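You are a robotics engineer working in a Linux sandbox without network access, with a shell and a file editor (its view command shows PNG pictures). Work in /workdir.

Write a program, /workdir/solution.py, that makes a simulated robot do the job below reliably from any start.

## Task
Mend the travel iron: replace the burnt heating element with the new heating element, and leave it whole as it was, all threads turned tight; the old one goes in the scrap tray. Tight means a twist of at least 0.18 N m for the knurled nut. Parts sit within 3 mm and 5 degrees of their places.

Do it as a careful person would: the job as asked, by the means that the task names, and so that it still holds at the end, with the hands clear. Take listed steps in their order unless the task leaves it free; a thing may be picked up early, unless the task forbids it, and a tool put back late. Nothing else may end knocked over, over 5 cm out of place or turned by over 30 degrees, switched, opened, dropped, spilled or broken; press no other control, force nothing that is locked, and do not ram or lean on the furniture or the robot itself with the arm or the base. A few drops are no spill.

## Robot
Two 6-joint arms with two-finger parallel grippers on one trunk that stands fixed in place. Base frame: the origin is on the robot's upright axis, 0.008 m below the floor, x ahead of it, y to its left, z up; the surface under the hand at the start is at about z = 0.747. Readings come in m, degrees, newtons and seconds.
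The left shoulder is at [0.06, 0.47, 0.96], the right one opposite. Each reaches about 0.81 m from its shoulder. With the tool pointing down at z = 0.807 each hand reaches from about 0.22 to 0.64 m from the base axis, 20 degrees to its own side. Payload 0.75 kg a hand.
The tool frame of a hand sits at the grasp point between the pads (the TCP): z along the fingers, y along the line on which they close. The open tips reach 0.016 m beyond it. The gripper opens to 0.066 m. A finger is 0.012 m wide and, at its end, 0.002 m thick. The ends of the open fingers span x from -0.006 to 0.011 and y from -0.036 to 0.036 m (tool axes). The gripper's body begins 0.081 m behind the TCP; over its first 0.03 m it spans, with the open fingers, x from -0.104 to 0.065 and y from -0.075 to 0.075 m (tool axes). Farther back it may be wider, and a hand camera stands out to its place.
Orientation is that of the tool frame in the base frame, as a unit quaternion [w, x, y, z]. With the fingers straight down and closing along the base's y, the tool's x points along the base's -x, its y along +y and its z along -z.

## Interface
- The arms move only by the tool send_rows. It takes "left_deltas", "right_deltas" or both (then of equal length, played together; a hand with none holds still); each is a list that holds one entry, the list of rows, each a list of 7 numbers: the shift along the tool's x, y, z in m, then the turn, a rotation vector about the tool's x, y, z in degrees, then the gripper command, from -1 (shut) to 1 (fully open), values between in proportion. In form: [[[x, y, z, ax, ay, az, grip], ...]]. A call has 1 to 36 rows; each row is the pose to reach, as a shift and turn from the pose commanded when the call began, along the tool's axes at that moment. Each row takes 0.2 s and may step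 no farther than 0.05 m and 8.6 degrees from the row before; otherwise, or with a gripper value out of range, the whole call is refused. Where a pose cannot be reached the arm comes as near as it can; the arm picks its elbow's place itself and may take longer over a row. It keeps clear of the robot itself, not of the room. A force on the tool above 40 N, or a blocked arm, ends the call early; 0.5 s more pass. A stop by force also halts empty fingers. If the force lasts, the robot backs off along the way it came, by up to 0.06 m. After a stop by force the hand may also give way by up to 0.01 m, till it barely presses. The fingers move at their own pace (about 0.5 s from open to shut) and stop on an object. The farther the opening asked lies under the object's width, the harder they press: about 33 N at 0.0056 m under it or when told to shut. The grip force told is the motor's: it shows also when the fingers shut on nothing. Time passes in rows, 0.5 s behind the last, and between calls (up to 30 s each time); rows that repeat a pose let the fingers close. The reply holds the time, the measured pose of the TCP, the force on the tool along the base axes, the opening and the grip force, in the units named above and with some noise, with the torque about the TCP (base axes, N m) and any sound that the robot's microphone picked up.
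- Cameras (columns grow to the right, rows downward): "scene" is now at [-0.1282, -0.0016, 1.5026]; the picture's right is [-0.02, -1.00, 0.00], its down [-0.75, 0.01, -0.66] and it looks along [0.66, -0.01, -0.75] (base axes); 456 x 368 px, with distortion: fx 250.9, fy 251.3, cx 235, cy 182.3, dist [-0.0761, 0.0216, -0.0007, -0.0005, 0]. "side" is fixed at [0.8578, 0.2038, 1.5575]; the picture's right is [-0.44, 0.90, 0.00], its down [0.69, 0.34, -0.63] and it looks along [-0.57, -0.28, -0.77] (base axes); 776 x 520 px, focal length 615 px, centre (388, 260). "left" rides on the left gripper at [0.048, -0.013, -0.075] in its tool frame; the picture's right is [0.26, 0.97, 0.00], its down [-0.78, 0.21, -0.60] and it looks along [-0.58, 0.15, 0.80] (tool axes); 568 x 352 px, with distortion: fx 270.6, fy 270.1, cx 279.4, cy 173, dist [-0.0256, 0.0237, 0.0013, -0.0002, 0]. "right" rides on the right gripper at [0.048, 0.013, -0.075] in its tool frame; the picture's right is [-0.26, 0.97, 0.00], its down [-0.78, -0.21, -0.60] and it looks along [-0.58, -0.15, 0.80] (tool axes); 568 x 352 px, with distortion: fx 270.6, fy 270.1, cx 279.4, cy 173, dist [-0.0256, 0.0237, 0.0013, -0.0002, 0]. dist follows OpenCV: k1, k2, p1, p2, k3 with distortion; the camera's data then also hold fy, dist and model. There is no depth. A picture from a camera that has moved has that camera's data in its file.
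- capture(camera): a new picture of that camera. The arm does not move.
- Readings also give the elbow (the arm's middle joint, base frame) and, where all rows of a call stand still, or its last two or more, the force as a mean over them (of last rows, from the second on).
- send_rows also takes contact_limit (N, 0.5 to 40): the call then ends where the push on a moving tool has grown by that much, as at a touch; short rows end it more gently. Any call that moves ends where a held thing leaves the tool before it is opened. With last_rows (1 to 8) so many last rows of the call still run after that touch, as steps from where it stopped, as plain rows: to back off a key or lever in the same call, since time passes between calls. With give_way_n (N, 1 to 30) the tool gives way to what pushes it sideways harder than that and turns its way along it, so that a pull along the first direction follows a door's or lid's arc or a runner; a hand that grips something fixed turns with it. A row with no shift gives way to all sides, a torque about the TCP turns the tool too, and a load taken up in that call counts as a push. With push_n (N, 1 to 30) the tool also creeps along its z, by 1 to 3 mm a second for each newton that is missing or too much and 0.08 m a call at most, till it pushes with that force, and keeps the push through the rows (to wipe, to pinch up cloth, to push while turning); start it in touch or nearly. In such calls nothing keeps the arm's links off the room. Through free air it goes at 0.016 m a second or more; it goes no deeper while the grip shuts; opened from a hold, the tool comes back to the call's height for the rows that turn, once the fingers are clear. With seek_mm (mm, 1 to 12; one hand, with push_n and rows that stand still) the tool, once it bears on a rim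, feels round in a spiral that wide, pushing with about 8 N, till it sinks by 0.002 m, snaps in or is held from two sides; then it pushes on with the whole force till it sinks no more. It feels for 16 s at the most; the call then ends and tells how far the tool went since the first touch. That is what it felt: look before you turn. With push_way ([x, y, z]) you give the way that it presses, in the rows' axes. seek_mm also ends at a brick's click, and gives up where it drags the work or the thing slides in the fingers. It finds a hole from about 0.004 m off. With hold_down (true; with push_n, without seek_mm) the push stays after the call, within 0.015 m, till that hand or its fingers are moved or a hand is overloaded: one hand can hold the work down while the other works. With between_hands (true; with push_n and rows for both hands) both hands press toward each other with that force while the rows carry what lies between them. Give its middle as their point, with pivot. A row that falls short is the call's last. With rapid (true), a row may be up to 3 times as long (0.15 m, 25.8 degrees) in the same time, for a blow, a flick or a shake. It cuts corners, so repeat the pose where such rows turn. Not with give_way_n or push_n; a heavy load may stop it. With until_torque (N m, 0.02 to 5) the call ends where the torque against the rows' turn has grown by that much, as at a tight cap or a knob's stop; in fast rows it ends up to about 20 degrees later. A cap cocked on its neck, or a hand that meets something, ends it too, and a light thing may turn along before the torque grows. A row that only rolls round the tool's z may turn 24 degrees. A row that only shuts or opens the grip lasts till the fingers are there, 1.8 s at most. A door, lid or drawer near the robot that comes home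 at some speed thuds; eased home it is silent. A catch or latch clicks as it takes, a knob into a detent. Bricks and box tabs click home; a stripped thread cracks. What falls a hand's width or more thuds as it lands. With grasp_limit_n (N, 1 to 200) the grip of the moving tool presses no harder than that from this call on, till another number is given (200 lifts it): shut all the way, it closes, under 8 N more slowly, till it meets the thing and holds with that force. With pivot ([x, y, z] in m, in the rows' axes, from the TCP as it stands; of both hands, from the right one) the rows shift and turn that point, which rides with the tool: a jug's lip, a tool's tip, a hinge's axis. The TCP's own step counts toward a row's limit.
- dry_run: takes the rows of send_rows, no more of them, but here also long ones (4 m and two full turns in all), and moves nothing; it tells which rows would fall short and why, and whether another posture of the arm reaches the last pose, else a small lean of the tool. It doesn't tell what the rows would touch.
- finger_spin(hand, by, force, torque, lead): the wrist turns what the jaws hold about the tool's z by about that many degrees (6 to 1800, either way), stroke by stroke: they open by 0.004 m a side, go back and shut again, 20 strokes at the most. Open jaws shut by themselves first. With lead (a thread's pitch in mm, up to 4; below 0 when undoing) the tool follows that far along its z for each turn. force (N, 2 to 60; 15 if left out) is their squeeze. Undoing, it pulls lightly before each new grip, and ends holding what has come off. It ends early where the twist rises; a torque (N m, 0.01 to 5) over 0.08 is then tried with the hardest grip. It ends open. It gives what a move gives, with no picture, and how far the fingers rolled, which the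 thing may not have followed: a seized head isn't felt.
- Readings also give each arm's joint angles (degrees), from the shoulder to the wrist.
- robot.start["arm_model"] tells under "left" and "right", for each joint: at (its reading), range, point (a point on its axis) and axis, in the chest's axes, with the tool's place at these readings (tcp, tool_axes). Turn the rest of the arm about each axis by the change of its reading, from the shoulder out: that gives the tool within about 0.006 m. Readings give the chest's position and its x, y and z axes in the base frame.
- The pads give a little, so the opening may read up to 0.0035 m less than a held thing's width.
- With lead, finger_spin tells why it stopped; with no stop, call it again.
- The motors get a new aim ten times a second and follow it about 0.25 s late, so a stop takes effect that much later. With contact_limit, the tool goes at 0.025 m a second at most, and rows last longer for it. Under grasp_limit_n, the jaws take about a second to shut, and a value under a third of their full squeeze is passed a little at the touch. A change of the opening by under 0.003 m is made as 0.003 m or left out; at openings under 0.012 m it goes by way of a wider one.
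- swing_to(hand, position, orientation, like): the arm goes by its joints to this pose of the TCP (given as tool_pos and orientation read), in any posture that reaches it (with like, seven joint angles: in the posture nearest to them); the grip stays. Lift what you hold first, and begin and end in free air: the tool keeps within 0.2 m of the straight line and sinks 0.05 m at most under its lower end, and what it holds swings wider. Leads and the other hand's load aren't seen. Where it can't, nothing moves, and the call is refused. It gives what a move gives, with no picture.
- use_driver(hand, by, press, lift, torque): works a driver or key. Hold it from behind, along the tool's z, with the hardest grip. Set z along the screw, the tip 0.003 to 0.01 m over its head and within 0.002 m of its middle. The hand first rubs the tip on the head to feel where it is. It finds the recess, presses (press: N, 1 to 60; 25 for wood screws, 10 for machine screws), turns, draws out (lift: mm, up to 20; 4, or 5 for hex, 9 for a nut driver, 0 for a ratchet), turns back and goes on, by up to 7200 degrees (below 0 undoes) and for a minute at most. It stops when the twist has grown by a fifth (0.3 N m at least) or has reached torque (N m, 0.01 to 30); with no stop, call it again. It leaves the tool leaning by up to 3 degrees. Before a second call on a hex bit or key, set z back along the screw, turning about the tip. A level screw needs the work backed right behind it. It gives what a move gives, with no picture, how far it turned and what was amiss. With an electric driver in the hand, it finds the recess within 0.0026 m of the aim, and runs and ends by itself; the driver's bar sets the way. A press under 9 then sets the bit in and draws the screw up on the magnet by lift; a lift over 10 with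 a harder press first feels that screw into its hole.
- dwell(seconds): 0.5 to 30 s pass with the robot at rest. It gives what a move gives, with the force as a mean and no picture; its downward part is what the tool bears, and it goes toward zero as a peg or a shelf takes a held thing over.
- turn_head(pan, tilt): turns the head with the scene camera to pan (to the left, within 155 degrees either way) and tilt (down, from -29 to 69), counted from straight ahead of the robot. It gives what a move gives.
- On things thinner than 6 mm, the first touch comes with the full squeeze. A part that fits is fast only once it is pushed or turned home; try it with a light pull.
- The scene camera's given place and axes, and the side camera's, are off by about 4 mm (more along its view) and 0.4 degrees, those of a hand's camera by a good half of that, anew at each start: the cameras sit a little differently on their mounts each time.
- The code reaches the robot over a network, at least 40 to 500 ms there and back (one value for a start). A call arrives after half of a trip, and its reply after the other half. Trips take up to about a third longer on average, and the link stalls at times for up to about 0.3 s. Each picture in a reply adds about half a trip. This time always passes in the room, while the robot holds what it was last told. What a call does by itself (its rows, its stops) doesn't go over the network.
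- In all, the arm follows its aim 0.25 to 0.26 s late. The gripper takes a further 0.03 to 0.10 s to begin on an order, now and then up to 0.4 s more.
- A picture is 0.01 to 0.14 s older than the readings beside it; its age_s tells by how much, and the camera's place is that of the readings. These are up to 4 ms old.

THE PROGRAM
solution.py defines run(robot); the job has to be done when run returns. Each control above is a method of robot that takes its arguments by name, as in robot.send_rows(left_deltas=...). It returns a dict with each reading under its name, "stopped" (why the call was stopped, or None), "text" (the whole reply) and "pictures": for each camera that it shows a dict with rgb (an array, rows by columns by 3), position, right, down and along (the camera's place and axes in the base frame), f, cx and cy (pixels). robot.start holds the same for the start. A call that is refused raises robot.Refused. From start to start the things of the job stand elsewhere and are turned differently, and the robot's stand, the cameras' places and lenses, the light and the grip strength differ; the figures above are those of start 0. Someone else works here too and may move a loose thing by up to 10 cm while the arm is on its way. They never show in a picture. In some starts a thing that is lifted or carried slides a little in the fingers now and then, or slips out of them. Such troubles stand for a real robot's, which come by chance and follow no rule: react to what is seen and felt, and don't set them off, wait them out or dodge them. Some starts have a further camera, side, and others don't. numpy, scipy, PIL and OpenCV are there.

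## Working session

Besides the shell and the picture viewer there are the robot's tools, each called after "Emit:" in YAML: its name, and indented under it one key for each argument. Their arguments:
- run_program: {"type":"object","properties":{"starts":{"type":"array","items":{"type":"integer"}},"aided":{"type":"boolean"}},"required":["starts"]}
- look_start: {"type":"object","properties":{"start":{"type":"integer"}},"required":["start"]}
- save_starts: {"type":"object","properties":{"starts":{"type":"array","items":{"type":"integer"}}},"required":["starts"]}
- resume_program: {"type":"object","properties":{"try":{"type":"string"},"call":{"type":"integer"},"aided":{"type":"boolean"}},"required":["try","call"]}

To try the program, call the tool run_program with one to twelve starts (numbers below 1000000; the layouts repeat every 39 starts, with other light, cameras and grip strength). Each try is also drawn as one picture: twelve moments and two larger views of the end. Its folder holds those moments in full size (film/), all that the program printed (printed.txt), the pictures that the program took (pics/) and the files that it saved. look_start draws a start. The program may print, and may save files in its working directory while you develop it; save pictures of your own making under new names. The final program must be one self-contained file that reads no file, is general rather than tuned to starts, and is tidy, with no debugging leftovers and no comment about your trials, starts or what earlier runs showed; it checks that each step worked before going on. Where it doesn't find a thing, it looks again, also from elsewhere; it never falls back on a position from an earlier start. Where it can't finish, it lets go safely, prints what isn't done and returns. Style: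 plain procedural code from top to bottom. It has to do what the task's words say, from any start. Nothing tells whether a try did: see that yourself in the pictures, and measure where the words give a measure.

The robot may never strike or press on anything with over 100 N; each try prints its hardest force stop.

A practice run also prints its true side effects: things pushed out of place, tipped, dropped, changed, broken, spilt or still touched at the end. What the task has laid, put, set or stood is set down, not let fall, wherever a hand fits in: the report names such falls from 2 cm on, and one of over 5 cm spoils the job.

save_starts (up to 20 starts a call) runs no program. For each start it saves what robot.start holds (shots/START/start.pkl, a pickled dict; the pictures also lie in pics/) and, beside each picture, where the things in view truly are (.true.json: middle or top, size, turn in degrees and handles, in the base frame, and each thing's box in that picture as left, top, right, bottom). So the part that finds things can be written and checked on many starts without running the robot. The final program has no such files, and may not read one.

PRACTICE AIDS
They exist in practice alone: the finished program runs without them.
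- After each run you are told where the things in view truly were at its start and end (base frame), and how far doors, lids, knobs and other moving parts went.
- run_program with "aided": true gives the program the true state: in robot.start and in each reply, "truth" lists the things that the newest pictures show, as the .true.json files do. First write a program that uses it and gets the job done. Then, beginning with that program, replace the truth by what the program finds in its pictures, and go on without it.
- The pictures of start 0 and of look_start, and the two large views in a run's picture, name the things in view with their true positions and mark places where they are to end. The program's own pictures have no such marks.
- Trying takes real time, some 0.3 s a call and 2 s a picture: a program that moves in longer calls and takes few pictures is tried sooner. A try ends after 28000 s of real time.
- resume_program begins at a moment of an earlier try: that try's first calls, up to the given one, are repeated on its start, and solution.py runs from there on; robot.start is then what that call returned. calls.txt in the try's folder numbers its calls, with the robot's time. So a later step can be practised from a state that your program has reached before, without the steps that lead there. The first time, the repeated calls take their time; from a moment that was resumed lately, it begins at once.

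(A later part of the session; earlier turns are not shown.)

Emit:
run_program:
  starts: [806,812,819,820,821,822,823,824,825,826]
  aided: true

```text
start 806: the program ran to its end; ended at 1385 s after 661 calls; force stops 0; side effects: none; picture: runs/045_start806/film.png
truly, at the start (base frame, m): travel iron sole plate middle [0.364, 0.113, 0.757], turned -158.0 degrees; new heating element middle [0.364, -0.118, 0.749], turned 54.0 degrees; travel iron hood middle [0.364, 0.113, 0.758], turned -158.0 degrees; knurled nut middle [0.379, 0.119, 0.778], turned -116.0 degrees; travel iron handle middle [0.375, 0.118, 0.801], turned -158.0 degrees; scrap top [0.434, 0.357, 0.736], turned -107.0 degrees; scrap tray middle [0.434, 0.357, 0.736], turned -107.0 degrees; spares tray middle [0.31, -0.188, 0.737], turned -95.0 degrees
truly, at the end (base frame, m): travel iron sole plate middle [0.362, 0.114, 0.757], turned -157.0 degrees; new heating element middle [0.366, 0.116, 0.748], turned -157.0 degrees; travel iron hood middle [0.362, 0.114, 0.758], turned -157.0 degrees; knurled nut middle [0.377, 0.121, 0.776], turned 77.0 degrees; travel iron handle middle [0.373, 0.119, 0.801], turned -157.0 degrees; burnt heating element middle [0.43, 0.361, 0.742], turned -106.0 degrees; scrap top [0.434, 0.357, 0.736], turned -107.0 degrees; scrap tray middle [0.434, 0.357, 0.736], turned -107.0 degrees; small orange t-shirt middle [0.66, 0.623, 0.765], its own corners (two of the hem, then the upper outer ends) [[0.576, 0.62, 0.737], [0.646, 0.628, 0.736], [0.69, 0.513, 0.735], [0.614, 0.704, 0.735]], the middle of its top edge [0.732, 0.586, 0.739], 20% lying open
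The nut is tight: 0.35 N m at the wrist.
The iron is mended.

start 812: the program ran to its end; ended at 1555 s after 662 calls; force stops 0; side effects: none; picture: runs/045_start812/film.png
truly, at the start (base frame, m): travel iron sole plate middle [0.489, -0.077, 0.76], turned -80.0 degrees; new heating element middle [0.411, -0.302, 0.753], turned 149.0 degrees; travel iron hood middle [0.489, -0.077, 0.761], turned -80.0 degrees; knurled nut middle [0.487, -0.061, 0.78], turned -93.0 degrees; travel iron handle middle [0.487, -0.065, 0.803], turned -80.0 degrees; scrap top [0.434, 0.151, 0.74], turned -103.0 degrees; scrap tray middle [0.434, 0.151, 0.74], turned -103.0 degrees; spares tray middle [0.384, -0.313, 0.741], turned -98.0 degrees
truly, at the end (base frame, m): travel iron sole plate middle [0.489, -0.084, 0.76], turned -15.0 degrees; new heating element middle [0.485, -0.082, 0.751], turned -15.0 degrees; travel iron hood middle [0.488, -0.084, 0.761], turned -15.0 degrees; knurled nut middle [0.474, -0.08, 0.779], turned -48.0 degrees; travel iron handle middle [0.478, -0.081, 0.803], turned -15.0 degrees; burnt heating element middle [0.434, 0.149, 0.746], turned 76.0 degrees; scrap top [0.437, 0.15, 0.74], turned -104.0 degrees; spares tray middle [0.383, -0.315, 0.741], turned -99.0 degrees; small orange t-shirt middle [0.603, 0.526, 0.769], its own corners (two of the hem, then the upper outer ends) [[0.52, 0.516, 0.74], [0.589, 0.53, 0.739], [0.642, 0.419, 0.739], [0.551, 0.603, 0.739]], the middle of its top edge [0.678, 0.494, 0.743], 20% lying open
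While undoing the nut: the sole is not where it was
While fitting the new element: stopped in row 8 (right hand): the held thing left the tool; the commanded pose is now the measured one
The nut is tight: 0.36 N m at the wrist.
The iron is mended.

start 819: the program ran to its end; ended at 1121 s after 563 calls; force stops 0; side effects: none; picture: runs/045_start819/film.png
truly, at the start (base frame, m): travel iron sole plate middle [0.387, -0.016, 0.775], turned -101.0 degrees; new heating element middle [0.364, -0.343, 0.768], turned -93.0 degrees; travel iron hood middle [0.387, -0.016, 0.775], turned -101.0 degrees; knurled nut middle [0.39, 0.0, 0.795], turned -8.0 degrees; travel iron handle middle [0.389, -0.004, 0.819], turned -101.0 degrees; scrap top [0.525, 0.181, 0.754], turned -100.0 degrees; spares tray middle [0.395, -0.367, 0.755], turned -103.0 degrees; scrap tray middle [0.525, 0.181, 0.754], turned -100.0 degrees
truly, at the end (base frame, m): travel iron sole plate middle [0.381, -0.02, 0.775], turned -102.0 degrees; new heating element middle [0.383, -0.015, 0.765], turned -102.0 degrees; travel iron hood middle [0.381, -0.019, 0.775], turned -102.0 degrees; knurled nut middle [0.385, -0.004, 0.794], turned -102.0 degrees; travel iron handle middle [0.384, -0.008, 0.819], turned -102.0 degrees; burnt heating element middle [0.522, 0.178, 0.76], turned -100.0 degrees; scrap top [0.525, 0.18, 0.754], turned -100.0 degrees; spares tray middle [0.395, -0.367, 0.755], turned -103.0 degrees
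The nut is tight: 0.38 N m at the wrist.
The iron is mended.

start 820: the program ran to its end; ended at 1708 s after 821 calls; force stops 1, the hardest at 40 N; side effects: none; picture: runs/045_start820/film.png
truly, at the start (base frame, m): travel iron sole plate middle [0.457, 0.053, 0.761], turned -68.0 degrees; new heating element middle [0.402, -0.23, 0.752], turned -47.0 degrees; travel iron hood middle [0.457, 0.053, 0.762], turned -68.0 degrees; knurled nut middle [0.451, 0.069, 0.783], turned -68.0 degrees; travel iron handle middle [0.452, 0.065, 0.811], turned -68.0 degrees; scrap top [0.443, 0.299, 0.737], turned -127.0 degrees; scrap tray middle [0.443, 0.299, 0.737], turned -127.0 degrees; spares tray middle [0.319, -0.277, 0.738], turned -103.0 degrees
truly, at the end (base frame, m): travel iron sole plate middle [0.447, 0.063, 0.761], turned -67.0 degrees; new heating element middle [0.445, 0.068, 0.751], turned -67.0 degrees; travel iron hood middle [0.447, 0.062, 0.762], turned -67.0 degrees; knurled nut middle [0.44, 0.08, 0.783], turned 169.0 degrees; travel iron handle middle [0.442, 0.075, 0.811], turned -67.0 degrees; burnt heating element middle [0.443, 0.301, 0.744], turned 53.0 degrees; scrap top [0.443, 0.299, 0.737], turned -127.0 degrees; spares tray middle [0.319, -0.277, 0.738], turned -103.0 degrees; scrap tray middle [0.443, 0.299, 0.737], turned -127.0 degrees
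While fitting the new element: the new element doesn't reach its seat
While fitting the new element: stopped in row 6 (left hand): the force on the tool passed its limit at 40 N (the readings are from after the stop); the commanded pose is now the measured one
While fitting the hood: stopped in row 8 (left hand): the held thing left the tool; the commanded pose is now the measured one
The nut is tight: 0.38 N m at the wrist.
The iron is mended.

start 821: the program ran to its end; ended at 1494 s after 648 calls; force stops 0; side effects: none; picture: runs/045_start821/film.png
truly, at the start (base frame, m): travel iron sole plate middle [0.467, 0.034, 0.77], turned -61.0 degrees; new heating element middle [0.419, -0.206, 0.762], turned 27.0 degrees; travel iron hood middle [0.467, 0.034, 0.77], turned -61.0 degrees; knurled nut middle [0.458, 0.048, 0.79], turned 24.0 degrees; travel iron handle middle [0.461, 0.045, 0.815], turned -61.0 degrees; scrap top [0.463, 0.337, 0.748], turned -73.0 degrees; spares tray middle [0.347, -0.208, 0.749], turned -62.0 degrees; scrap tray middle [0.463, 0.337, 0.748], turned -73.0 degrees
truly, at the end (base frame, m): travel iron sole plate middle [0.472, 0.035, 0.77], turned -59.0 degrees; new heating element middle [0.469, 0.039, 0.76], turned -59.0 degrees; travel iron hood middle [0.471, 0.035, 0.77], turned -59.0 degrees; knurled nut middle [0.463, 0.05, 0.789], turned 65.0 degrees; travel iron handle middle [0.465, 0.046, 0.815], turned -59.0 degrees; burnt heating element middle [0.46, 0.335, 0.754], turned -73.0 degrees; scrap top [0.463, 0.337, 0.748], turned -73.0 degrees; small orange t-shirt middle [0.577, 0.653, 0.777], its own corners (two of the hem, then the upper outer ends) [[0.494, 0.638, 0.748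], [0.563, 0.656, 0.747], [0.621, 0.548, 0.747], [0.52, 0.727, 0.747]], the middle of its top edge [0.653, 0.626, 0.751], 20% lying open; scrap tray middle [0.463, 0.337, 0.748], turned -73.0 degrees; ironing tub middle [0.661, 0.64, 0.779], turned -90.0 degrees
While fitting the hood: stopped in row 8 (left hand): the held thing left the tool; the commanded pose is now the measured one
While fitting the hood: the hood is not where it was
The nut is tight: 0.40 N m at the wrist.
The iron is mended.

start 822: the program ran to its end; ended at 1794 s after 849 calls; force stops 0; side effects: none; picture: runs/045_start822/film.png
truly, at the start (base frame, m): travel iron sole plate middle [0.526, 0.108, 0.775], turned -40.0 degrees; new heating element middle [0.473, -0.187, 0.765], turned 107.0 degrees; travel iron hood middle [0.526, 0.108, 0.776], turned -40.0 degrees; knurled nut middle [0.513, 0.119, 0.796], turned -111.0 degrees; travel iron handle middle [0.517, 0.116, 0.819], turned -40.0 degrees; scrap top [0.325, 0.255, 0.755], turned -78.0 degrees; scrap tray middle [0.325, 0.255, 0.755], turned -78.0 degrees; spares tray middle [0.43, -0.191, 0.756], turned -82.0 degrees; small orange t-shirt middle [0.518, 0.67, 0.784], its own corners (two of the hem, then the upper outer ends) [[0.438, 0.647, 0.755], [0.504, 0.672, 0.754], [0.574, 0.571, 0.754], [0.454, 0.738, 0.754]], the middle of its top edge [0.597, 0.651, 0.758], 20% lying open; ironing tub middle [0.603, 0.667, 0.789], turned -84.0 degrees; small orange t-shirt middle [0.691, 0.674, 0.784], its own corners (two of the hem, then the upper outer ends) [[0.663, 0.662, 0.754], [0.69, 0.656, 0.754], [0.764, 0.596, 0.754], [0.668, 0.772, 0.754]], the middle of its top edge [0.731, 0.707, 0.755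], 20% lying open
truly, at the end (base frame, m): travel iron sole plate middle [0.518, 0.141, 0.775], turned 64.0 degrees; new heating element middle [0.516, 0.138, 0.766], turned 64.0 degrees; travel iron hood middle [0.518, 0.141, 0.776], turned 64.0 degrees; knurled nut middle [0.511, 0.127, 0.794], turned 170.0 degrees; travel iron handle middle [0.513, 0.131, 0.819], turned 64.0 degrees; burnt heating element middle [0.322, 0.255, 0.761], turned 102.0 degrees; scrap top [0.324, 0.255, 0.755], turned -78.0 degrees; small orange t-shirt middle [0.518, 0.67, 0.784], its own corners (two of the hem, then the upper outer ends) [[0.438, 0.647, 0.755], [0.504, 0.672, 0.754], [0.574, 0.571, 0.754], [0.454, 0.738, 0.754]], the middle of its top edge [0.597, 0.651, 0.758], 20% lying open; ironing tub middle [0.603, 0.667, 0.789], turned -84.0 degrees; scrap tray middle [0.324, 0.255, 0.755], turned -78.0 degrees
While undoing the nut: the sole is not where it was
While lifting the hood off: stopped in row 9 (left hand): the held thing left the tool; the commanded pose is now the measured one
While fitting the new element: the fingers met something on their way to the new element
While fitting the new element: stopped in row 8 (left hand): the held thing left the tool; the commanded pose is now the measured one
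While fitting the hood: stopped in row 8 (left hand): the held thing left the tool; the commanded pose is now the measured one
The nut is tight: 0.34 N m at the wrist.
The iron is mended.

start 823: the program ran to its end; ended at 1334 s after 671 calls; force stops 0; side effects: none; picture: runs/045_start823/film.png
truly, at the start (base frame, m): travel iron sole plate middle [0.501, -0.196, 0.774], turned -16.0 degrees; new heating element middle [0.41, -0.344, 0.764], turned 5.0 degrees; travel iron hood middle [0.501, -0.196, 0.775], turned -16.0 degrees; knurled nut middle [0.485, -0.192, 0.795], turned 109.0 degrees; travel iron handle middle [0.489, -0.193, 0.82], turned -16.0 degrees; scrap top [0.495, 0.039, 0.752], turned -68.0 degrees; scrap tray middle [0.495, 0.039, 0.753], turned -68.0 degrees; spares tray middle [0.335, -0.435, 0.753], turned -93.0 degrees
truly, at the end (base frame, m): travel iron sole plate middle [0.501, -0.203, 0.774], turned -15.0 degrees; new heating element middle [0.497, -0.201, 0.765], turned -16.0 degrees; travel iron hood middle [0.501, -0.202, 0.775], turned -16.0 degrees; knurled nut middle [0.485, -0.198, 0.794], turned -81.0 degrees; travel iron handle middle [0.489, -0.199, 0.82], turned -16.0 degrees; burnt heating element middle [0.493, 0.039, 0.759], turned -68.0 degrees; scrap top [0.495, 0.039, 0.752], turned -68.0 degrees; spares tray middle [0.335, -0.435, 0.753], turned -93.0 degrees
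The nut is tight: 0.38 N m at the wrist.
The iron is mended.

start 824: the program ran to its end; ended at 1257 s after 601 calls; force stops 0; side effects: none; picture: runs/045_start824/film.png
truly, at the start (base frame, m): travel iron sole plate middle [0.346, 0.022, 0.767], turned -139.0 degrees; new heating element middle [0.396, -0.266, 0.757], turned -51.0 degrees; travel iron hood middle [0.346, 0.022, 0.768], turned -139.0 degrees; knurled nut middle [0.359, 0.033, 0.788], turned -13.0 degrees; travel iron handle middle [0.355, 0.03, 0.812], turned -139.0 degrees; scrap top [0.502, 0.298, 0.746], turned -137.0 degrees; scrap tray middle [0.502, 0.298, 0.746], turned -137.0 degrees; spares tray middle [0.336, -0.29, 0.746], turned -77.0 degrees
truly, at the end (base frame, m): travel iron sole plate middle [0.341, 0.028, 0.767], turned -137.0 degrees; new heating element middle [0.345, 0.031, 0.758], turned -138.0 degrees; travel iron hood middle [0.341, 0.028, 0.768], turned -138.0 degrees; knurled nut middle [0.353, 0.039, 0.787], turned -85.0 degrees; travel iron handle middle [0.35, 0.036, 0.812], turned -137.0 degrees; burnt heating element middle [0.503, 0.296, 0.752], turned 42.0 degrees; scrap top [0.505, 0.296, 0.746], turned -137.0 degrees; spares tray middle [0.336, -0.29, 0.746], turned -77.0 degrees; scrap tray middle [0.505, 0.296, 0.746], turned -137.0 degrees
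While putting the burnt element in the scrap tray: stopped in row 13 (left hand): the held thing left the tool; the commanded pose is now the measured one
The nut is tight: 0.36 N m at the wrist.
The iron is mended.

start 825: the program ran to its end; ended at 1368 s after 673 calls; force stops 0; side effects: none; picture: runs/045_start825/film.png
truly, at the start (base frame, m): travel iron sole plate middle [0.372, 0.15, 0.764], turned -92.0 degrees; new heating element middle [0.361, -0.243, 0.754], turned 1.0 degrees; travel iron hood middle [0.372, 0.15, 0.764], turned -92.0 degrees; knurled nut middle [0.373, 0.168, 0.785], turned -92.0 degrees; travel iron handle middle [0.372, 0.163, 0.814], turned -92.0 degrees; scrap top [0.345, 0.421, 0.739], turned -60.0 degrees; spares tray middle [0.405, -0.179, 0.74], turned -78.0 degrees; scrap tray middle [0.345, 0.421, 0.739], turned -60.0 degrees
truly, at the end (base frame, m): travel iron sole plate middle [0.372, 0.155, 0.764], turned -92.0 degrees; new heating element middle [0.373, 0.16, 0.753], turned -92.0 degrees; travel iron hood middle [0.372, 0.155, 0.764], turned -92.0 degrees; knurled nut middle [0.373, 0.174, 0.785], turned 119.0 degrees; travel iron handle middle [0.373, 0.169, 0.814], turned -92.0 degrees; burnt heating element middle [0.342, 0.419, 0.746], turned -60.0 degrees; scrap top [0.345, 0.421, 0.739], turned -60.0 degrees; scrap tray middle [0.345, 0.421, 0.739], turned -60.0 degrees; small orange t-shirt middle [0.494, 0.711, 0.768], its own corners (two of the hem, then the upper outer ends) [[0.413, 0.69, 0.739], [0.479, 0.713, 0.738], [0.547, 0.611, 0.738], [0.431, 0.78, 0.738]], the middle of its top edge [0.572, 0.691, 0.742], 20% lying open; ironing tub middle [0.579, 0.706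, 0.772], turned -85.0 degrees
While fitting the new element: stopped in row 8 (right hand): the held thing left the tool; the commanded pose is now the measured one
The nut is tight: 0.48 N m at the wrist.
The iron is mended.

start 826: the program ran to its end; ended at 1289 s after 618 calls; force stops 0; side effects: none; picture: runs/045_start826/film.png
truly, at the start (base frame, m): travel iron sole plate middle [0.33, 0.107, 0.761], turned -113.0 degrees; new heating element middle [0.329, -0.096, 0.755], turned 56.0 degrees; travel iron hood middle [0.33, 0.107, 0.761], turned -113.0 degrees; knurled nut middle [0.337, 0.122, 0.78], turned 157.0 degrees; travel iron handle middle [0.335, 0.118, 0.804], turned -113.0 degrees; scrap top [0.305, 0.431, 0.74], turned -106.0 degrees; spares tray middle [0.355, -0.118, 0.741], turned -85.0 degrees; scrap tray middle [0.305, 0.431, 0.74], turned -106.0 degrees
truly, at the end (base frame, m): travel iron sole plate middle [0.331, 0.112, 0.761], turned -115.0 degrees; new heating element middle [0.332, 0.116, 0.752], turned -115.0 degrees; travel iron hood middle [0.33, 0.112, 0.761], turned -115.0 degrees; knurled nut middle [0.338, 0.126, 0.78], turned -25.0 degrees; travel iron handle middle [0.336, 0.123, 0.804], turned -115.0 degrees; burnt heating element middle [0.306, 0.427, 0.746], turned 74.0 degrees; scrap top [0.308, 0.43, 0.74], turned -106.0 degrees; scrap tray middle [0.308, 0.43, 0.74], turned -106.0 degrees; small orange t-shirt middle [0.428, 0.761, 0.769], its own corners (two of the hem, then the upper outer ends) [[0.348, 0.734, 0.74], [0.412, 0.762, 0.74], [0.488, 0.665, 0.739], [0.359, 0.825, 0.739]], the middle of its top edge [0.507, 0.746, 0.743], 19% lying open; ironing tub middle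 [0.512, 0.762, 0.775], turned -81.0 degrees; small orange t-shirt middle [0.599, 0.774, 0.769], its own corners (two of the hem, then the upper outer ends) [[0.572, 0.761, 0.74], [0.599, 0.756, 0.739], [0.676, 0.7, 0.739], [0.571, 0.871, 0.74]], the middle of its top edge [0.637, 0.809, 0.74], 20% lying open
The nut is tight: 0.38 N m at the wrist.
The iron is mended.
```

```bash
cd /workdir && wc src/* && cat src/h_handling.py
```

```text
  100   330  2495 src/a_geometry.py
   62   414  3313 src/b_mesh.py
   78   589  4397 src/c_models.py
  159  1167  8553 src/d_vision.py
  182   993  7825 src/e_arms.py
  182  1072  8266 src/f_seeing.py
  265  1909 14161 src/g_planning.py
  392  1851 15548 src/h_handling.py
  177  1128  9346 src/i_finding.py
   88   333  3104 src/j_job.py
 1685  9786 77008 total
# ---------------------------------------------------------------- handling

# How high over its seat a part is when it meets the pins' tips.
ENTRY = {"burnt element": 0.045, "new element": 0.045, "hood": 0.029, "nut": 0.015, "handle": 0.0135}
SNUG, TIGHT = 0.12, 0.29  # N m; tight is 0.18 and a margin for the friction in the wrist.
SWING = 150  # How far the wrist rolls to either side of its middle.


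def go_to(cell, arm, pose):
    """Go to the pose with the other arm out of the way; an empty hand opens."""
    go_home(cell, other_arm(cell, arm))
    if not arm.held:
        arm.grip = WIDEST
    travel(cell, arm, pose)


def look_from(cell, arm, pose, name):
    go_to(cell, arm, pose)
    locate(cell, arm, name)


def look_at(cell, arm, name, spin):
    look_from(cell, arm, vantage(cell, arm, middle_of(cell, name), 0.22, spin), name)


def touch_table(cell, arm):
    """Set the fingertips on bare table. Gives the joints' readings there."""
    grasp = grasps(cell, "nut")[0]
    pose = parking_place(cell, arm, "nut", grasp) @ grasp
    go_to(cell, arm, raised(pose, 0.05))
    arm.grip = 0.013
    glide(arm, raised(pose, 0.006), pace=0.005)
    touched, joints = touch_down(arm, 0.026), arm.joints
    glide(arm, raised(pose, 0.05), pace=0.01)
    if not touched:
        raise Trouble("the fingers don't find the table")
    return joints


def calibrate(cell, name):
    """Learn the arms' errors and the iron's size: with each hand, look at it from all sides and touch the table."""
    sightings, worker = [], nearest_arm(cell, middle_of(cell, name))
    for arm in (other_arm(cell, worker), worker):
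        views = []
        for distance, spin in ((0.3, -40), (0.22, -130), (0.2, 0), (0.22, 130), (0.3, 50)):
            go_to(cell, arm, vantage(cell, arm, middle_of(cell, "nut"), distance, spin))
            views.append(hand_view(arm))
            pose = recognise(cell, views[-1], cell.stack)
            if pose is None:
                raise lose(cell, name, "the iron is not where it was")
            cell.poses.update(dict.fromkeys(cell.stack, pose))
            sightings.append((arm, arm.joints, inverse(views[-1].pose @ scaled(cell.size)) @ pose @ scaled(cell.size)))
        fit_mount(arm, views)
    fit_offsets(cell, sightings, [])
    map_table(cell, head_view(cell))
    fit_offsets(cell, sightings, [(arm, touch_table(cell, arm)) for arm in cell.arms])


def grips(cell, arm, name, within):
    return arm.opening > 0.004 and abs(arm.opening - width_at(cell, name, inverse(arm.hold))) < within


def close_on(cell, arm, name):
    """Shut the fingers on a part. They square it and push it to their middle; the tall handle tips rather than slides."""
    arm.heard = ""
    set_grip(arm, 0)
    arm.hold = inverse(where(arm)) @ cell.poses[name]
    if not grips(cell, arm, name, 0.004 if abs(arm.hold[1, 2]) < 0.15 else 0.009):
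        raise lose(cell, name, f"the fingers missed the {name}")
    if by_rim(name, inverse(arm.hold)):
        arm.hold = TIPS @ turn("x", -np.degrees(arm.hold[1, 2])) @ inverse(TIPS) @ arm.hold
    else:
        off = apply(arm.hold, np.array([GRIPS[name][0], 0, GRIPS[name][1] + 0.01]) * cell.size)[1]
        arm.hold = turn("x", -np.degrees(off / 0.055) * (name == "handle")) @ shift(0, -off, 0) @ arm.hold


def take_hold(cell, arm, name, grasp):
    """Close the fingers on a part, after a last look at it."""
    def tool(height):
        return raised(cell.poses[name] @ grasp, height)

    planned = tool(0)
    look_from(cell, arm, hover(planned), name)
    if tilt_of(inverse(planned) @ tool(0)) > 10:
        raise Trouble(f"the {name} doesn't lie as it seemed to")
    arm.grip = opening_for(cell, name, grasp)
    glide(arm, tool(0.03), pace=0.012)
    home_in(arm, tool(0.018), 0.001)
    cell.failed_grasps.append(grasp)
    if touch_down(arm, 0.018) and gap(tool(0), where(arm))[2] > 0.011:
        raise lose(cell, name, f"the fingers met something on their way to the {name}")
    close_on(cell, arm, name)
    cell.failed_grasps.clear()


def lift(cell, arm, name):
    """Lift the part in the fingers clear of the table or the pins. Gives a view of it."""
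    height = 0.03
    if name in cell.stack:
        cell.stack.remove(name)
        height = ENTRY[name] * cell.size + 0.015 - height_over_seat(cell, arm)
    arm.held = name
    glide(arm, raised(meant(arm), height), pace=0.005)
    return see_load(cell, arm)


def height_over_seat(cell, arm):
    return (inverse(cell.poses["sole"]) @ where(arm) @ arm.hold)[2, 3]


def let_go(cell, arm):
    if arm.held:
        cell.poses[arm.held], arm.held = where(arm) @ arm.hold, None
    start = raised(meant(arm), gap(meant(arm), where(arm))[2])
    set_grip(arm, min(arm.opening + 0.02, WIDEST))
    glide(arm, raised(start @ shift(0, 0, -0.025), 0.002), raised(start @ shift(0, 0, -0.03), 0.03), pace=0.01)
    set_grip(arm, WIDEST)


def set_down(cell, arm, place):
    """Lower the held part till its place bears it, and see where it has come to lie."""
    name = arm.held
    travel(cell, arm, raised(place, 0.025) @ inverse(arm.hold))
    see_load(cell, arm)
    glide(arm, *[raised(place, height) @ inverse(arm.hold) for height in (0.015, 0.004)], pace=0.004)
    touch_down(arm, 0.014)
    let_go(cell, arm)
    locate(cell, arm, name)


def park(cell, arm):
    set_down(cell, arm, parking_place(cell, arm, arm.held, inverse(arm.hold)))


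def pick_up(cell, name, move):
    take_hold(cell, move.arm, name, move.grasp)
    lift(cell, move.arm, name)


def bring_in_reach(cell, name, goals):
    """Change hands on the table till one arm can carry the part to one of the goals. Gives that last move."""
    for _ in range(4):
        move = plan_move(cell, name, goals)
        if any(move.place is goal for goal in goals):
            return move
        pick_up(cell, name, move)
        set_down(cell, move.arm, move.place)
    raise Trouble(f"the {name} doesn't get within reach")


def pull_handle(cell):
    """Pull the handle off its pins while the other hand holds the iron down. It pops, unless it was loose already."""
    worker, grasp, press = plan_pull(cell)
    helper = other_arm(cell, worker)
    take_hold(cell, worker, "handle", grasp)
    start, spot = meant(worker), cell.poses["sole"] @ press
    path = way_out(helper, spot)
    helper.grip, helper.heard = 0.008, ""
    travel(cell, helper, path[-1])
    try:
        glide(helper, *path[-2::-1], spot, pace=0.012)
        for pull in range(4, 33, 4):
            glide(helper, spot, push=helper.push + 3 * (helper.force[2] < min(pull + 8, 24)))
            glide(worker, raised(start, 0.003), push=-pull)
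            height, held_down = height_over_seat(cell, worker), gap(spot, where(helper))[2] > -0.006
            LOG('pulled', pull, height * 1e3, gap(spot, where(helper))[:3] * 1e3)
            if "pop" in worker.heard + helper.heard or held_down and pull <= 12 and height > 0.007:
                lift(cell, worker, "handle")
                return worker
            if height > 0.012:
                break
        helper.barred.append(joints_for(helper.hand, spot))
        raise lose(cell, "handle", "the handle doesn't come off")
    finally:
        glide(worker, meant(worker))
        glide(helper, spot)
        glide(helper, *path, pace=0.015)
        helper.grip = WIDEST
        go_home(cell, helper)


def over_stud(cell, arm, height, spin):
    """The tool's pose for a nut that high above its seat, spin degrees clockwise from the wrist's middle."""
    nut, grasp = raised(cell.poses["sole"], height), grasps(cell, "nut")[0]
    return nut @ turn("z", spin_of(arm, nut @ grasp) - spin) @ grasp


def go_to_nut(cell, spin):
    arm = nearest_arm(cell, middle_of(cell, "nut"))
    look_from(cell, arm, over_stud(cell, arm, 0.06, spin), "sole")
    arm.grip = opening_for(cell, "nut")
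    glide(arm, over_stud(cell, arm, 0.028, spin), pace=0.012)
    return arm


def draw_near(cell, arm):
    """Slide the iron a little toward the shoulder by its nut: a stretched arm can't press and turn truly."""
    start = where(arm)
    inward = turn("z", bearing(shoulder_of(arm) - start[:3, 3]))[:3, 0]
    glide(arm, shift(*0.013 * inward) @ meant(arm), pace=0.002)
    slide = shift(*gap(start, where(arm))[:2], 0)
    cell.poses.update({name: slide @ cell.poses[name] for name in cell.stack})


def grip_nut(cell, arm, spin):
    """With the open fingers over the nut, wind the wrist back and take a new grip. Gives the nut's height."""
    roll(arm, spin - spin_of(arm, meant(arm)), 23, np.eye(4))
    height = height_on_pins(cell, arm, "nut")
    home_in(arm, over_stud(cell, arm, max(height, 0.003), spin), 0.001)
    close_on(cell, arm, "nut")
    if arm.joints[2] < 42:
        draw_near(cell, arm)
    glide(arm, meant(arm), push=4)
    return height


def leave_nut(cell, arm):
    if arm.push:
        glide(arm, meant(arm))
    set_grip(arm, opening_for(cell, "nut"))
    glide(arm, raised(meant(arm), 0.02))
    renew_aim(arm)


def nut_comes_off(cell, arm):
    """Lift the nut if it follows a light pull, and see that the iron stays behind."""
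    start, level = meant(arm), where(arm)[2, 3]
    glide(arm, raised(start, 0.009), pace=0.004)
    LOG('pull', 0, (where(arm)[2, 3] - level) * 1e3)
    if where(arm)[2, 3] > level + 0.004:
        view = lift(cell, arm, "nut")
        poses, _ = fit(cell, view, {part: cell.poses[part] for part in cell.stack}, LOOSE)
        LOG('clear', gap(poses["sole"], where(arm) @ arm.hold)[2] * 1e3)
        if gap(poses["sole"], where(arm) @ arm.hold)[2] > 0.018:
            return True
        arm.held = None
        cell.stack.append("nut")
    glide(arm, start, pace=0.004)
    return False


def undo_nut(cell):
    """Unscrew the nut stroke by stroke. It may be free once it has risen far, or rises no more."""
    arm, heights = go_to_nut(cell, SWING), [0, 0]
    for _ in range(18):
        heights.append(grip_nut(cell, arm, SWING))
        roll(arm, -15, 1.5)
        roll(arm, 15 - 2 * SWING)
        TRUE('nut', 'hood')
        if heights[-3] > np.clip(heights[-1] - 0.0005, 0.0025, 0.0045) and nut_comes_off(cell, arm):
            return arm
        leave_nut(cell, arm)
    raise Trouble("the nut doesn't come off")


def take_off(cell, name):
    if name in cell.stack and name != "hood":
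        return park(cell, pull_handle(cell) if name == "handle" else undo_nut(cell))
    move = bring_in_reach(cell, name, [cell.poses["sole"]])
    pick_up(cell, name, move)
    park(cell, move.arm)


def in_tray(cell, name):
    find_tray(cell)
    return (np.abs(apply(inverse(cell.tray), middle_of(cell, name))) < [0.045, 0.035, 0.02]).all()


def scrap(cell, name):
    if in_tray(cell, name):
        return
    foot = shift(-MIDDLES[name][0] * cell.size, 0, -0.012 * cell.size)
    move = bring_in_reach(cell, name, [cell.tray @ turn("z", spin) @ foot for spin in (0, 180)])
    pick_up(cell, name, move)
    set_down(cell, move.arm, move.place)
    if not in_tray(cell, name):
        raise Trouble(f"the {name} has missed the scrap tray")


def over_seat(cell, arm, height):
    """The tool's pose that holds its part so high above the seat."""
    return cell.poses["sole"] @ shift(0, 0, height) @ inverse(arm.hold)


def enter_pins(cell, arm):
    """Lower the held part till the pins are in its holes, trying round about while it rests on their tips.

    Gives the trim with which it went in.
    """
    entry = ENTRY[arm.held] * cell.size
    for attempt in range(4 if arm.held == "handle" else 8):
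        travel(cell, arm, over_seat(cell, arm, entry + 0.02))
        view = locate(cell, arm, "sole") if arm.held == "nut" else see_load(cell, arm)
        if not view.shows_load:
            raise Trouble(f"the {arm.held} has slid in the fingers")
        cell.probes += 1
        aside = shift(*turn("z", 137 * cell.probes)[:3, 0] * 0.0014 * np.sqrt(attempt))
        trim = home_in(arm, aside @ over_seat(cell, arm, entry + 0.005), 0.0006)
        TRUE(arm.held, 'hood')
        pose = nudged(aside @ over_seat(cell, arm, entry - 0.004), trim)
        glide(arm, pose, pace=0.002)
        LOG('touched', round(entry * 1e3, 1), to_step(inverse(cell.poses["sole"]) @ where(arm) @ arm.hold) * MM)
        if entry < 0.02:
            glide(arm, raised(pose, -0.002), push=6)
        else:
            touch_down(arm, 0.004)
        LOG('entered', arm.held, attempt, round(entry * 1e3, 1), to_step(inverse(cell.poses["sole"]) @ where(arm) @ arm.hold) * MM)
        TRUE(arm.held, 'hood')
        height = height_over_seat(cell, arm)
        glide(arm, nudged(aside @ over_seat(cell, arm, height), trim), push=arm.push / 2)
        if height < entry - 0.0045:
            return trim
    raise Trouble(f"the {arm.held} doesn't go on")


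def press_home(arm, pose):
    """Press harder and harder, till the fit snaps or the arm's force limit is near."""
    for push in range(6, 40, 3):
        glide(arm, pose, push=push)
        if "snap" in arm.heard or length(arm.force) > 35:
            break
    glide(arm, pose)
    if "snap" not in arm.heard:
        raise Trouble(f"the {arm.held} doesn't snap home")


def put_on(cell, name):
    """Put a part on the iron's pins, unless it is on them already."""
    if name in cell.stack:
        return
    move = bring_in_reach(cell, name, [cell.poses["sole"]])
    arm, seated = move.arm, move.place @ move.grasp
    look_from(cell, arm, hover(seated), "sole")
    pick_up(cell, name, move)
    if name == "nut":
        arm.hold = arm.hold @ turn("z", -SWING - spin_of(arm, seated))
    trim = enter_pins(cell, arm)
    if name == "nut":
        roll(arm, 2 * SWING, until_torque=SNUG)
    elif name == "handle":
        press_home(arm, nudged(over_seat(cell, arm, 0.001), trim))
    else:
        glide(arm, nudged(over_seat(cell, arm, 0.007), trim), pace=0.003)
        touch_down(arm, 0.011)
    height = height_over_seat(cell, arm)
    LOG('height', name, height * 1e3)
    if height > 0.012:
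        raise Trouble(f"the {name} doesn't reach its seat")
    let_go(cell, arm)
    cell.stack.append(name)
    cell.poses[name] = raised(cell.poses["sole"], height if name == "nut" else 0)
    if height_on_pins(cell, arm, name) > (0.012 if name == "nut" else 0.004):
        cell.stack.remove(name)
        raise Trouble(f"the {name} is not down on its seat")
    TRUE(name, 'hood')


def wring(arm):
    """Turn the snug nut on by small steps, till it is well tight or the pads slide. Gives the highest torque."""
    glide(arm, meant(arm), push=7)
    torques = [0]
    for _ in range(22):
        roll(arm, 2, 1)
        TRUE('nut', 'hood')
        torques.append(arm.moment[2])
        if min(torques[-2:]) > TIGHT + 0.05:
            break
    return np.convolve(torques, [0.5, 0.5]).max()


def tighten(cell, name):
    """Run the nut down and turn it tight. Where it binds before it is down, turn it back."""
    put_on(cell, name)
    arm, snug = go_to_nut(cell, -SWING), False
    for _ in range(24):
        down = grip_nut(cell, arm, -SWING) < 0.003
        torque = 0
        if snug and down:
            LOG('CASE wring')
            torque = wring(arm)
            snug = torque > SNUG + 0.04
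        else:
            snug = bool(roll(arm, 2 * SWING, until_torque=SNUG))
            TRUE(name, 'hood')
        if snug and not down:
            roll(arm, -SWING - spin_of(arm, meant(arm)))
        leave_nut(cell, arm)
        if torque > TIGHT:
            return print(f"The nut is tight: {torque:.2f} N m at the wrist.")
    raise Trouble("the nut doesn't get tight")
```

```bash
cd /workdir && cat src/e_arms.py; cat dev/tr.sh; cat dev/trace.py
```

```text
# ---------------------------------------------------------------- arms

SHOULDER = np.array([0.06, -0.47, 0.96])
UPPER_ARM, ELBOW_SET, FOREARM, WRIST = 0.30585, 11.227, 0.3, 0.1997
MIRROR = {"left": np.diag([1.0, -1, 1, 1]), "right": np.eye(4)}
STIFFNESS = np.array([0.75, 4.6, 4.0, 1.3, 2.5, 0.18])  # N m per degree
WIDEST = 0.066
# The fingertips lie beside the tool's z. Their own z is the line from the wrist's centre.
TIPS = shift(0.004, 0, 0.016) @ turn("y", 1.062)


def shoulder_of(arm):
    return apply(MIRROR[arm.hand], SHOULDER)


def tool_at(hand, joints):
    """Forward kinematics."""
    pose = (shift(*SHOULDER) @ turn("z", joints[0]) @ turn("y", joints[1] + ELBOW_SET) @ shift(0, 0, UPPER_ARM)
            @ turn("y", joints[2] - ELBOW_SET) @ shift(0, 0, FOREARM)
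            @ turn("z", joints[3]) @ turn("y", joints[4]) @ turn("z", joints[5]) @ shift(0, 0, WRIST))
    return MIRROR[hand] @ pose @ MIRROR[hand]


def joints_for(hand, pose):
    """Inverse kinematics, elbow up. Out of reach, the arm is stretched."""
    pose = MIRROR[hand] @ pose @ MIRROR[hand]
    wrist = pose[:3, 3] - WRIST * pose[:3, 2] - SHOULDER
    span = min(length(wrist), 0.6005)
    slope = bearing([wrist[2], length(wrist[:2])])
    upper, fore = (np.degrees(np.arccos(np.clip((a * a + span * span - b * b) / (2 * a * span), -1, 1)))
                   for a, b in ((UPPER_ARM, FOREARM), (FOREARM, UPPER_ARM)))
    rest = turn("y", -slope - fore) @ turn("z", -bearing(wrist)) @ pose
    return np.array([bearing(wrist), slope - upper - ELBOW_SET, upper + fore + ELBOW_SET,
                     bearing(rest[:2, 2]), tilt_of(rest), bearing(rest[2, :2] * [-1, 1])])


def spin_of(arm, pose):
    """How far the last joint is rolled from its middle at this pose, clockwise as seen along the tool."""
    return joints_for(arm.hand, pose)[5] * MIRROR[arm.hand][1, 1]


def note(arm, reply):
    """Keep the arm's readings from a reply."""
    pose = shift(*reply[arm.hand + "_tool_pos"])
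    pose[:3, :3] = Rotation.from_quat(np.roll(reply[arm.hand + "_orientation"], -1)).as_matrix()
    arm.joints = joints_for(arm.hand, pose)
    arm.opening = reply[arm.hand + "_opening"]
    arm.force, arm.moment = np.array(reply[arm.hand + "_force"]), np.array(reply[arm.hand + "_moment"])
    arm.heard += reply.get("heard") or ""


def where(arm):
    return tool_at(arm.hand, arm.joints + arm.offsets)


def meant(arm):
    """Where the tool was last sent."""
    return tool_at(arm.hand, arm.goal + arm.offsets)


def droop(joints):
    """How far each joint sags under its aim, and how far friction makes it trail."""
    reach = np.sin(np.radians([joints[1] + ELBOW_SET, joints[1] + joints[2]])) @ [UPPER_ARM, FOREARM]
    return np.array([0, 2.3 * reach, 0.45, 0, 0, 0]), np.array([0.08, 1.6 * reach, 0.3, 0.2, 0.2, 0.2])


def renew_aim(arm):
    """In free air, tell the arm its aim outright: rows only add to the last one, so their errors add up."""
    pose = tool_at(arm.hand, arm.aim)
    with suppress(arm.robot.Refused):
        note(arm, arm.robot.swing_to(
            hand=arm.hand, position=pose[:3, 3].tolist(), like=np.insert(arm.aim, 2, 0).tolist(),
            orientation=np.roll(Rotation.from_matrix(pose[:3, :3]).as_quat(), 1).tolist()))
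        arm.jolted = False


def halt_here(arm):
    arm.aim, arm.goal, arm.push, arm.jolted = arm.joints - droop(arm.joints)[0], arm.joints, 0, True


def send(arm, steps, **options):
    """Send rows with the present grip. Tells why the call was stopped, if it was."""
    rows = [[*map(float, step), float(np.clip(2 * arm.grip / WIDEST - 1, -1, 1))] for step in steps]
    try:
        reply = arm.robot.send_rows(**{arm.hand + "_deltas": [rows]}, **options)
    except arm.robot.Refused:
        halt_here(arm)
        raise
    note(arm, reply)
    if reply["stopped"]:
        halt_here(arm)
    return reply["stopped"]


def play(arm, aims):
    for first in range(0, len(aims), 28):
        origin, batch = inverse(tool_at(arm.hand, arm.aim)), aims[first:first + 28]
        stopped = send(arm, [to_step(origin @ tool_at(arm.hand, aim)) for aim in batch])
        if stopped:
            raise Trouble(stopped)
        arm.aim = batch[-1]


def between(hand, start, end, shares):
    """Poses on a straight line, along which the wrist turns as its joints allow."""
    a, b = joints_for(hand, start), joints_for(hand, end)
    poses = [tool_at(hand, a + share * (b - a)) for share in shares]
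    for pose, share in zip(poses, shares):
        pose[:3, 3] = start[:3, 3] + share * (end[:3, 3] - start[:3, 3])
    return poses


def glide(arm, *poses, pace=0.025, push=0):
    """Move straight through the poses, leading the joints by their sag and friction.

    The last pose is leant on with push newtons, downward.
    """
    path, start = [], meant(arm)
    for end in poses:
        change = joints_for(arm.hand, end) - joints_for(arm.hand, start)
        turning = np.abs(change[[0, 3, 5]]).sum() + abs(change[[1, 2, 4]].sum())
        count = int(max(length(gap(start, end)[:3]) / pace, turning / 4.5, abs(push - arm.push) / 4)) + 1
        even = np.arange(1, count + 1) / count
        path += between(arm.hand, start, end, even * even * (3 - 2 * even))
        start = end
    aims = []
    for pose, force in zip(path, np.linspace(arm.push, push, len(path) + 1)[1:]):
        joints = joints_for(arm.hand, pose) - arm.offsets
        sag, trail = droop(joints)
        arm.goal, arm.slack = joints, np.clip(arm.slack + 6 * (joints - arm.goal), -trail, trail)
        heights = np.array([tool_at(arm.hand, joints + nudge)[2, 3] for nudge in np.eye(7, 6)])
        aims.append(joints - sag + arm.slack - force * np.degrees(heights[:6] - heights[6]) / STIFFNESS)
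    arm.push = push
    play(arm, aims + aims[-1:])


def check_arrival(arm, pose, within):
    """Where the arm falls short of a pose, that pose is not planned for again."""
    if length(gap(where(arm), pose)[:3]) > within:
        arm.barred.append(joints_for(arm.hand, pose))
        halt_here(arm)
        raise Trouble(f"the {arm.hand} arm can't get to {pose[:3, 3].round(2)}")


def home_in(arm, pose, within):
    """Come down to the pose again and again till the readings agree. Gives the trim that this took."""
    trim = np.zeros(6)
    for attempt in range(12):
        glide(arm, raised(nudged(pose, trim), 0.012), nudged(pose, trim), pace=0.005)
        check_arrival(arm, nudged(pose, trim), 0.015)
        miss = gap(where(arm), pose)
        if length(miss[:2]) < within and abs(miss[2]) < 0.002:
            break
        trim += miss / (1.3 + 0.6 * attempt)
    return trim


def touch_down(arm, depth):
    """Lower the tool by steps till it is held up, and tell whether it was. The arm is stiffer near its shoulder."""
    reach = length((where(arm)[:3, 3] - shoulder_of(arm))[:2])
    count, free = int(depth / np.clip(0.028 * reach ** 2, 0.0012, 0.004)) + 1, arm.force[2]
    for _ in range(count):
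        level = where(arm)[2, 3]
        glide(arm, raised(meant(arm), -depth / count), pace=0.0025)
        if where(arm)[2, 3] > level - depth / count / 2 and arm.force[2] > max(free, 2) + 3.5:
            return True
    return False


def roll(arm, angle, pace=8.4, about=TIPS, **options):
    """Turn the wrist alone, clockwise as seen along the tool. Tells whether that was stopped."""
    angles = np.linspace(0, angle, int(abs(angle) / pace) + 2)[1:]
    steps = [about @ turn("z", part) @ inverse(about) for part in angles]
    arm.aim, arm.goal = (joints_for(arm.hand, tool_at(arm.hand, joints) @ steps[-1]) for joints in (arm.aim, arm.goal))
    return send(arm, [[*step[:3, 3], *about[:3, 2] * part] for step, part in zip(steps, angles)], **options)


def set_grip(arm, opening, **options):
    arm.grip = opening
    send(arm, np.zeros((2, 6)), **options)


#!/bin/bash
# tr.sh run from to [all]
awk -v a=$2 -v b=$3 '$1>=a && $1<=b' /workdir/runs/$1/trace.txt | if [ -z "$4" ]; then grep -v '^[0-9]*    \. .*[0-9]  $'; else cat; fi | sed 's/burnt element/bur/g; s/new element/new/g; s/  */ /g; s/ron sole plate/sole/; s/send_ //' | cut -c1-170
import pickle as _pk, time as _tm
np.set_printoptions(precision=1,suppress=True,linewidth=200)
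_T=dict(pics=[],n=0,last=None,truth=None,f=open('trace.txt','w'))
def LOG(*a): print(_T['n'],*a,file=_T['f'],flush=True)
def LOGP(*a): pass
MM=np.array([1e3,1e3,1e3,1,1,1])
def TRUE(*names):
    for t in _T['truth'] or []:
        if any(n.split()[0] in t['name'] for n in names): LOG('  true',t['name'][-14:],t['centre'],t['yaw'],t['tilt'],t['foot_top_z'])
class _Robot:
    def __init__(s,r): s.r=r; s.start=r.start; s.Refused=r.Refused
    def __getattr__(s,n):
        def f(**kw):
            
            try: r=getattr(s.r,n)(**kw)
            except s.Refused as e: LOG('REFUSED',n,e); raise
            _T['n']+=1; _T['truth']=r.get('truth')
            if n=='capture':
                p=dict(r['pictures'][kw['camera']]); p['rgb']=cv2.imencode('.png',p['rgb'])[1]
                _T['pics'].append(dict(pic=p,cam=kw['camera'],n=_T['n'],truth=r.get('truth'),fits=[]))
            elif n not in('dry_run','turn_head'):
                h=kw.get('hand') or ('left' if 'left_deltas' in kw else 'right')
                LOG('   .',n[:5],h[0],'t%.0f'%r['t'],np.array(r[h+'_tool_pos'])*1e3,'q5',r[h+'_joint angles'][6],'F',r[h+'_force'],'Mz',r[h+'_moment'][2],'op%.1f'%(r[h+'_opening']*1e3),r[h+'_finger_force'],'STOP '+r['stopped'] if r['stopped'] else '','HEARD '+r['heard'] if r.get('heard') else '')
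            return r
        return f
def _wrap():
    G=globals()
    def deco(n,after):
        o=G[n]
        def f(*a,**k):
            r=o(*a,**k); after(r,*a,**k); return r
        G[n]=f
    def a_fit(r,cell,view,poses,spread,pivot=None,blurs=None):
        n=list(poses)[0]; m=shift(*MIDDLES[n]*cell.size)
        if not _T.get('quiet'): LOG(' fit',len(_T['pics'])-1,'+'.join(poses),'%.2f'%r[1],gap(poses[n]@m,r[0][n]@m)*MM,'tilt%.1f'%tilt_of(r[0][n]),*['ERR %s %.0f t%d'%((apply(r[0][n],MIDDLES[n]*cell.size)-t['centre'])*1e3,wrap(yaw_of(r[0][n])-t['yaw']),t['tilt']) for t in _T['truth'] or [] if n.split()[0] in t['name']])
        _T['pics'][-1]['fits'].append(dict(guess=dict(poses),poses=r[0],score=r[1],size=cell.size,camera=view.pose,spread=spread,quiet=_T.get('quiet'),blinds=[([k for k,v in {**MODELS,**FINGERS}.items() if v is m][0],p) for m,p in view.blinds]))
    deco('fit',a_fit)
    rec=G['recognise']
    def recognise(*a):
        _T['quiet']=True
        try: return rec(*a)
        finally: _T['quiet']=False
    G['recognise']=recognise
    deco('home_in',lambda r,arm,pose,within:LOG(' home_in miss',gap(where(arm),pose)*MM,'trim',r*MM,'q',arm.joints))
    deco('fit_offsets',lambda r,cell,*s:LOG(' calib size %.4f table %.4f'%(cell.size,cell.table),*[a.offsets for a in cell.arms]))
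    def step(n):
        o=G[n]
        def f(*a,**k):
            LOG(n,*[x if isinstance(x,str) else getattr(x,'hand','') for x in a])
            return o(*a,**k)
        G[n]=f
    for n in 'find_tray search take_hold lift set_down park pull_handle undo_nut recover insert'.split():
        if n in G: step(n)
    _T['states']={}
    def top(i,o):
        def f(cell,name):
            st=Record(**{k:v for k,v in vars(cell).items() if k!='robot'}); st.arms=[Record(**{k:v for k,v in vars(a).items() if k!='robot'}) for a in cell.arms]
            _T['states'][_T['n']]=_pk.dumps((i,st)); _pk.dump(_T['states'],open('states.pkl','wb'))
            LOG('STEP',i,o.__name__,name)
            try: return o(cell,name)
            except Trouble as e: LOG('TROUBLE',e); raise
        return f
    G['STEPS']=[(w,top(i,o),n) for i,(w,o,n) in enumerate(G['STEPS'])]
    if '_RESUME' in G:
        import zlib,base64
        i,st=_pk.loads(zlib.decompress(base64.b64decode(_RESUME[1]))); G['STEPS']=G['STEPS'][i:_RESUME[2]]; _T['n']=_RESUME[0]
        def begin(robot):
            st.robot=robot
            for a in st.arms: a.robot=robot; a.barred=getattr(a,'barred',[])
            return st
        G['begin']=begin
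    o=G['run']
    def run(robot):
        t=_tm.time(); c=_tm.process_time()
        try: o(_Robot(robot))
        finally:
            LOG('END wall %.0f cpu %.0f pics %d'%(_tm.time()-t,_tm.process_time()-c,len(_T['pics']))); _pk.dump(_T['pics'],open('log.pkl','wb'))
    G['run']=run
_wrap()
```

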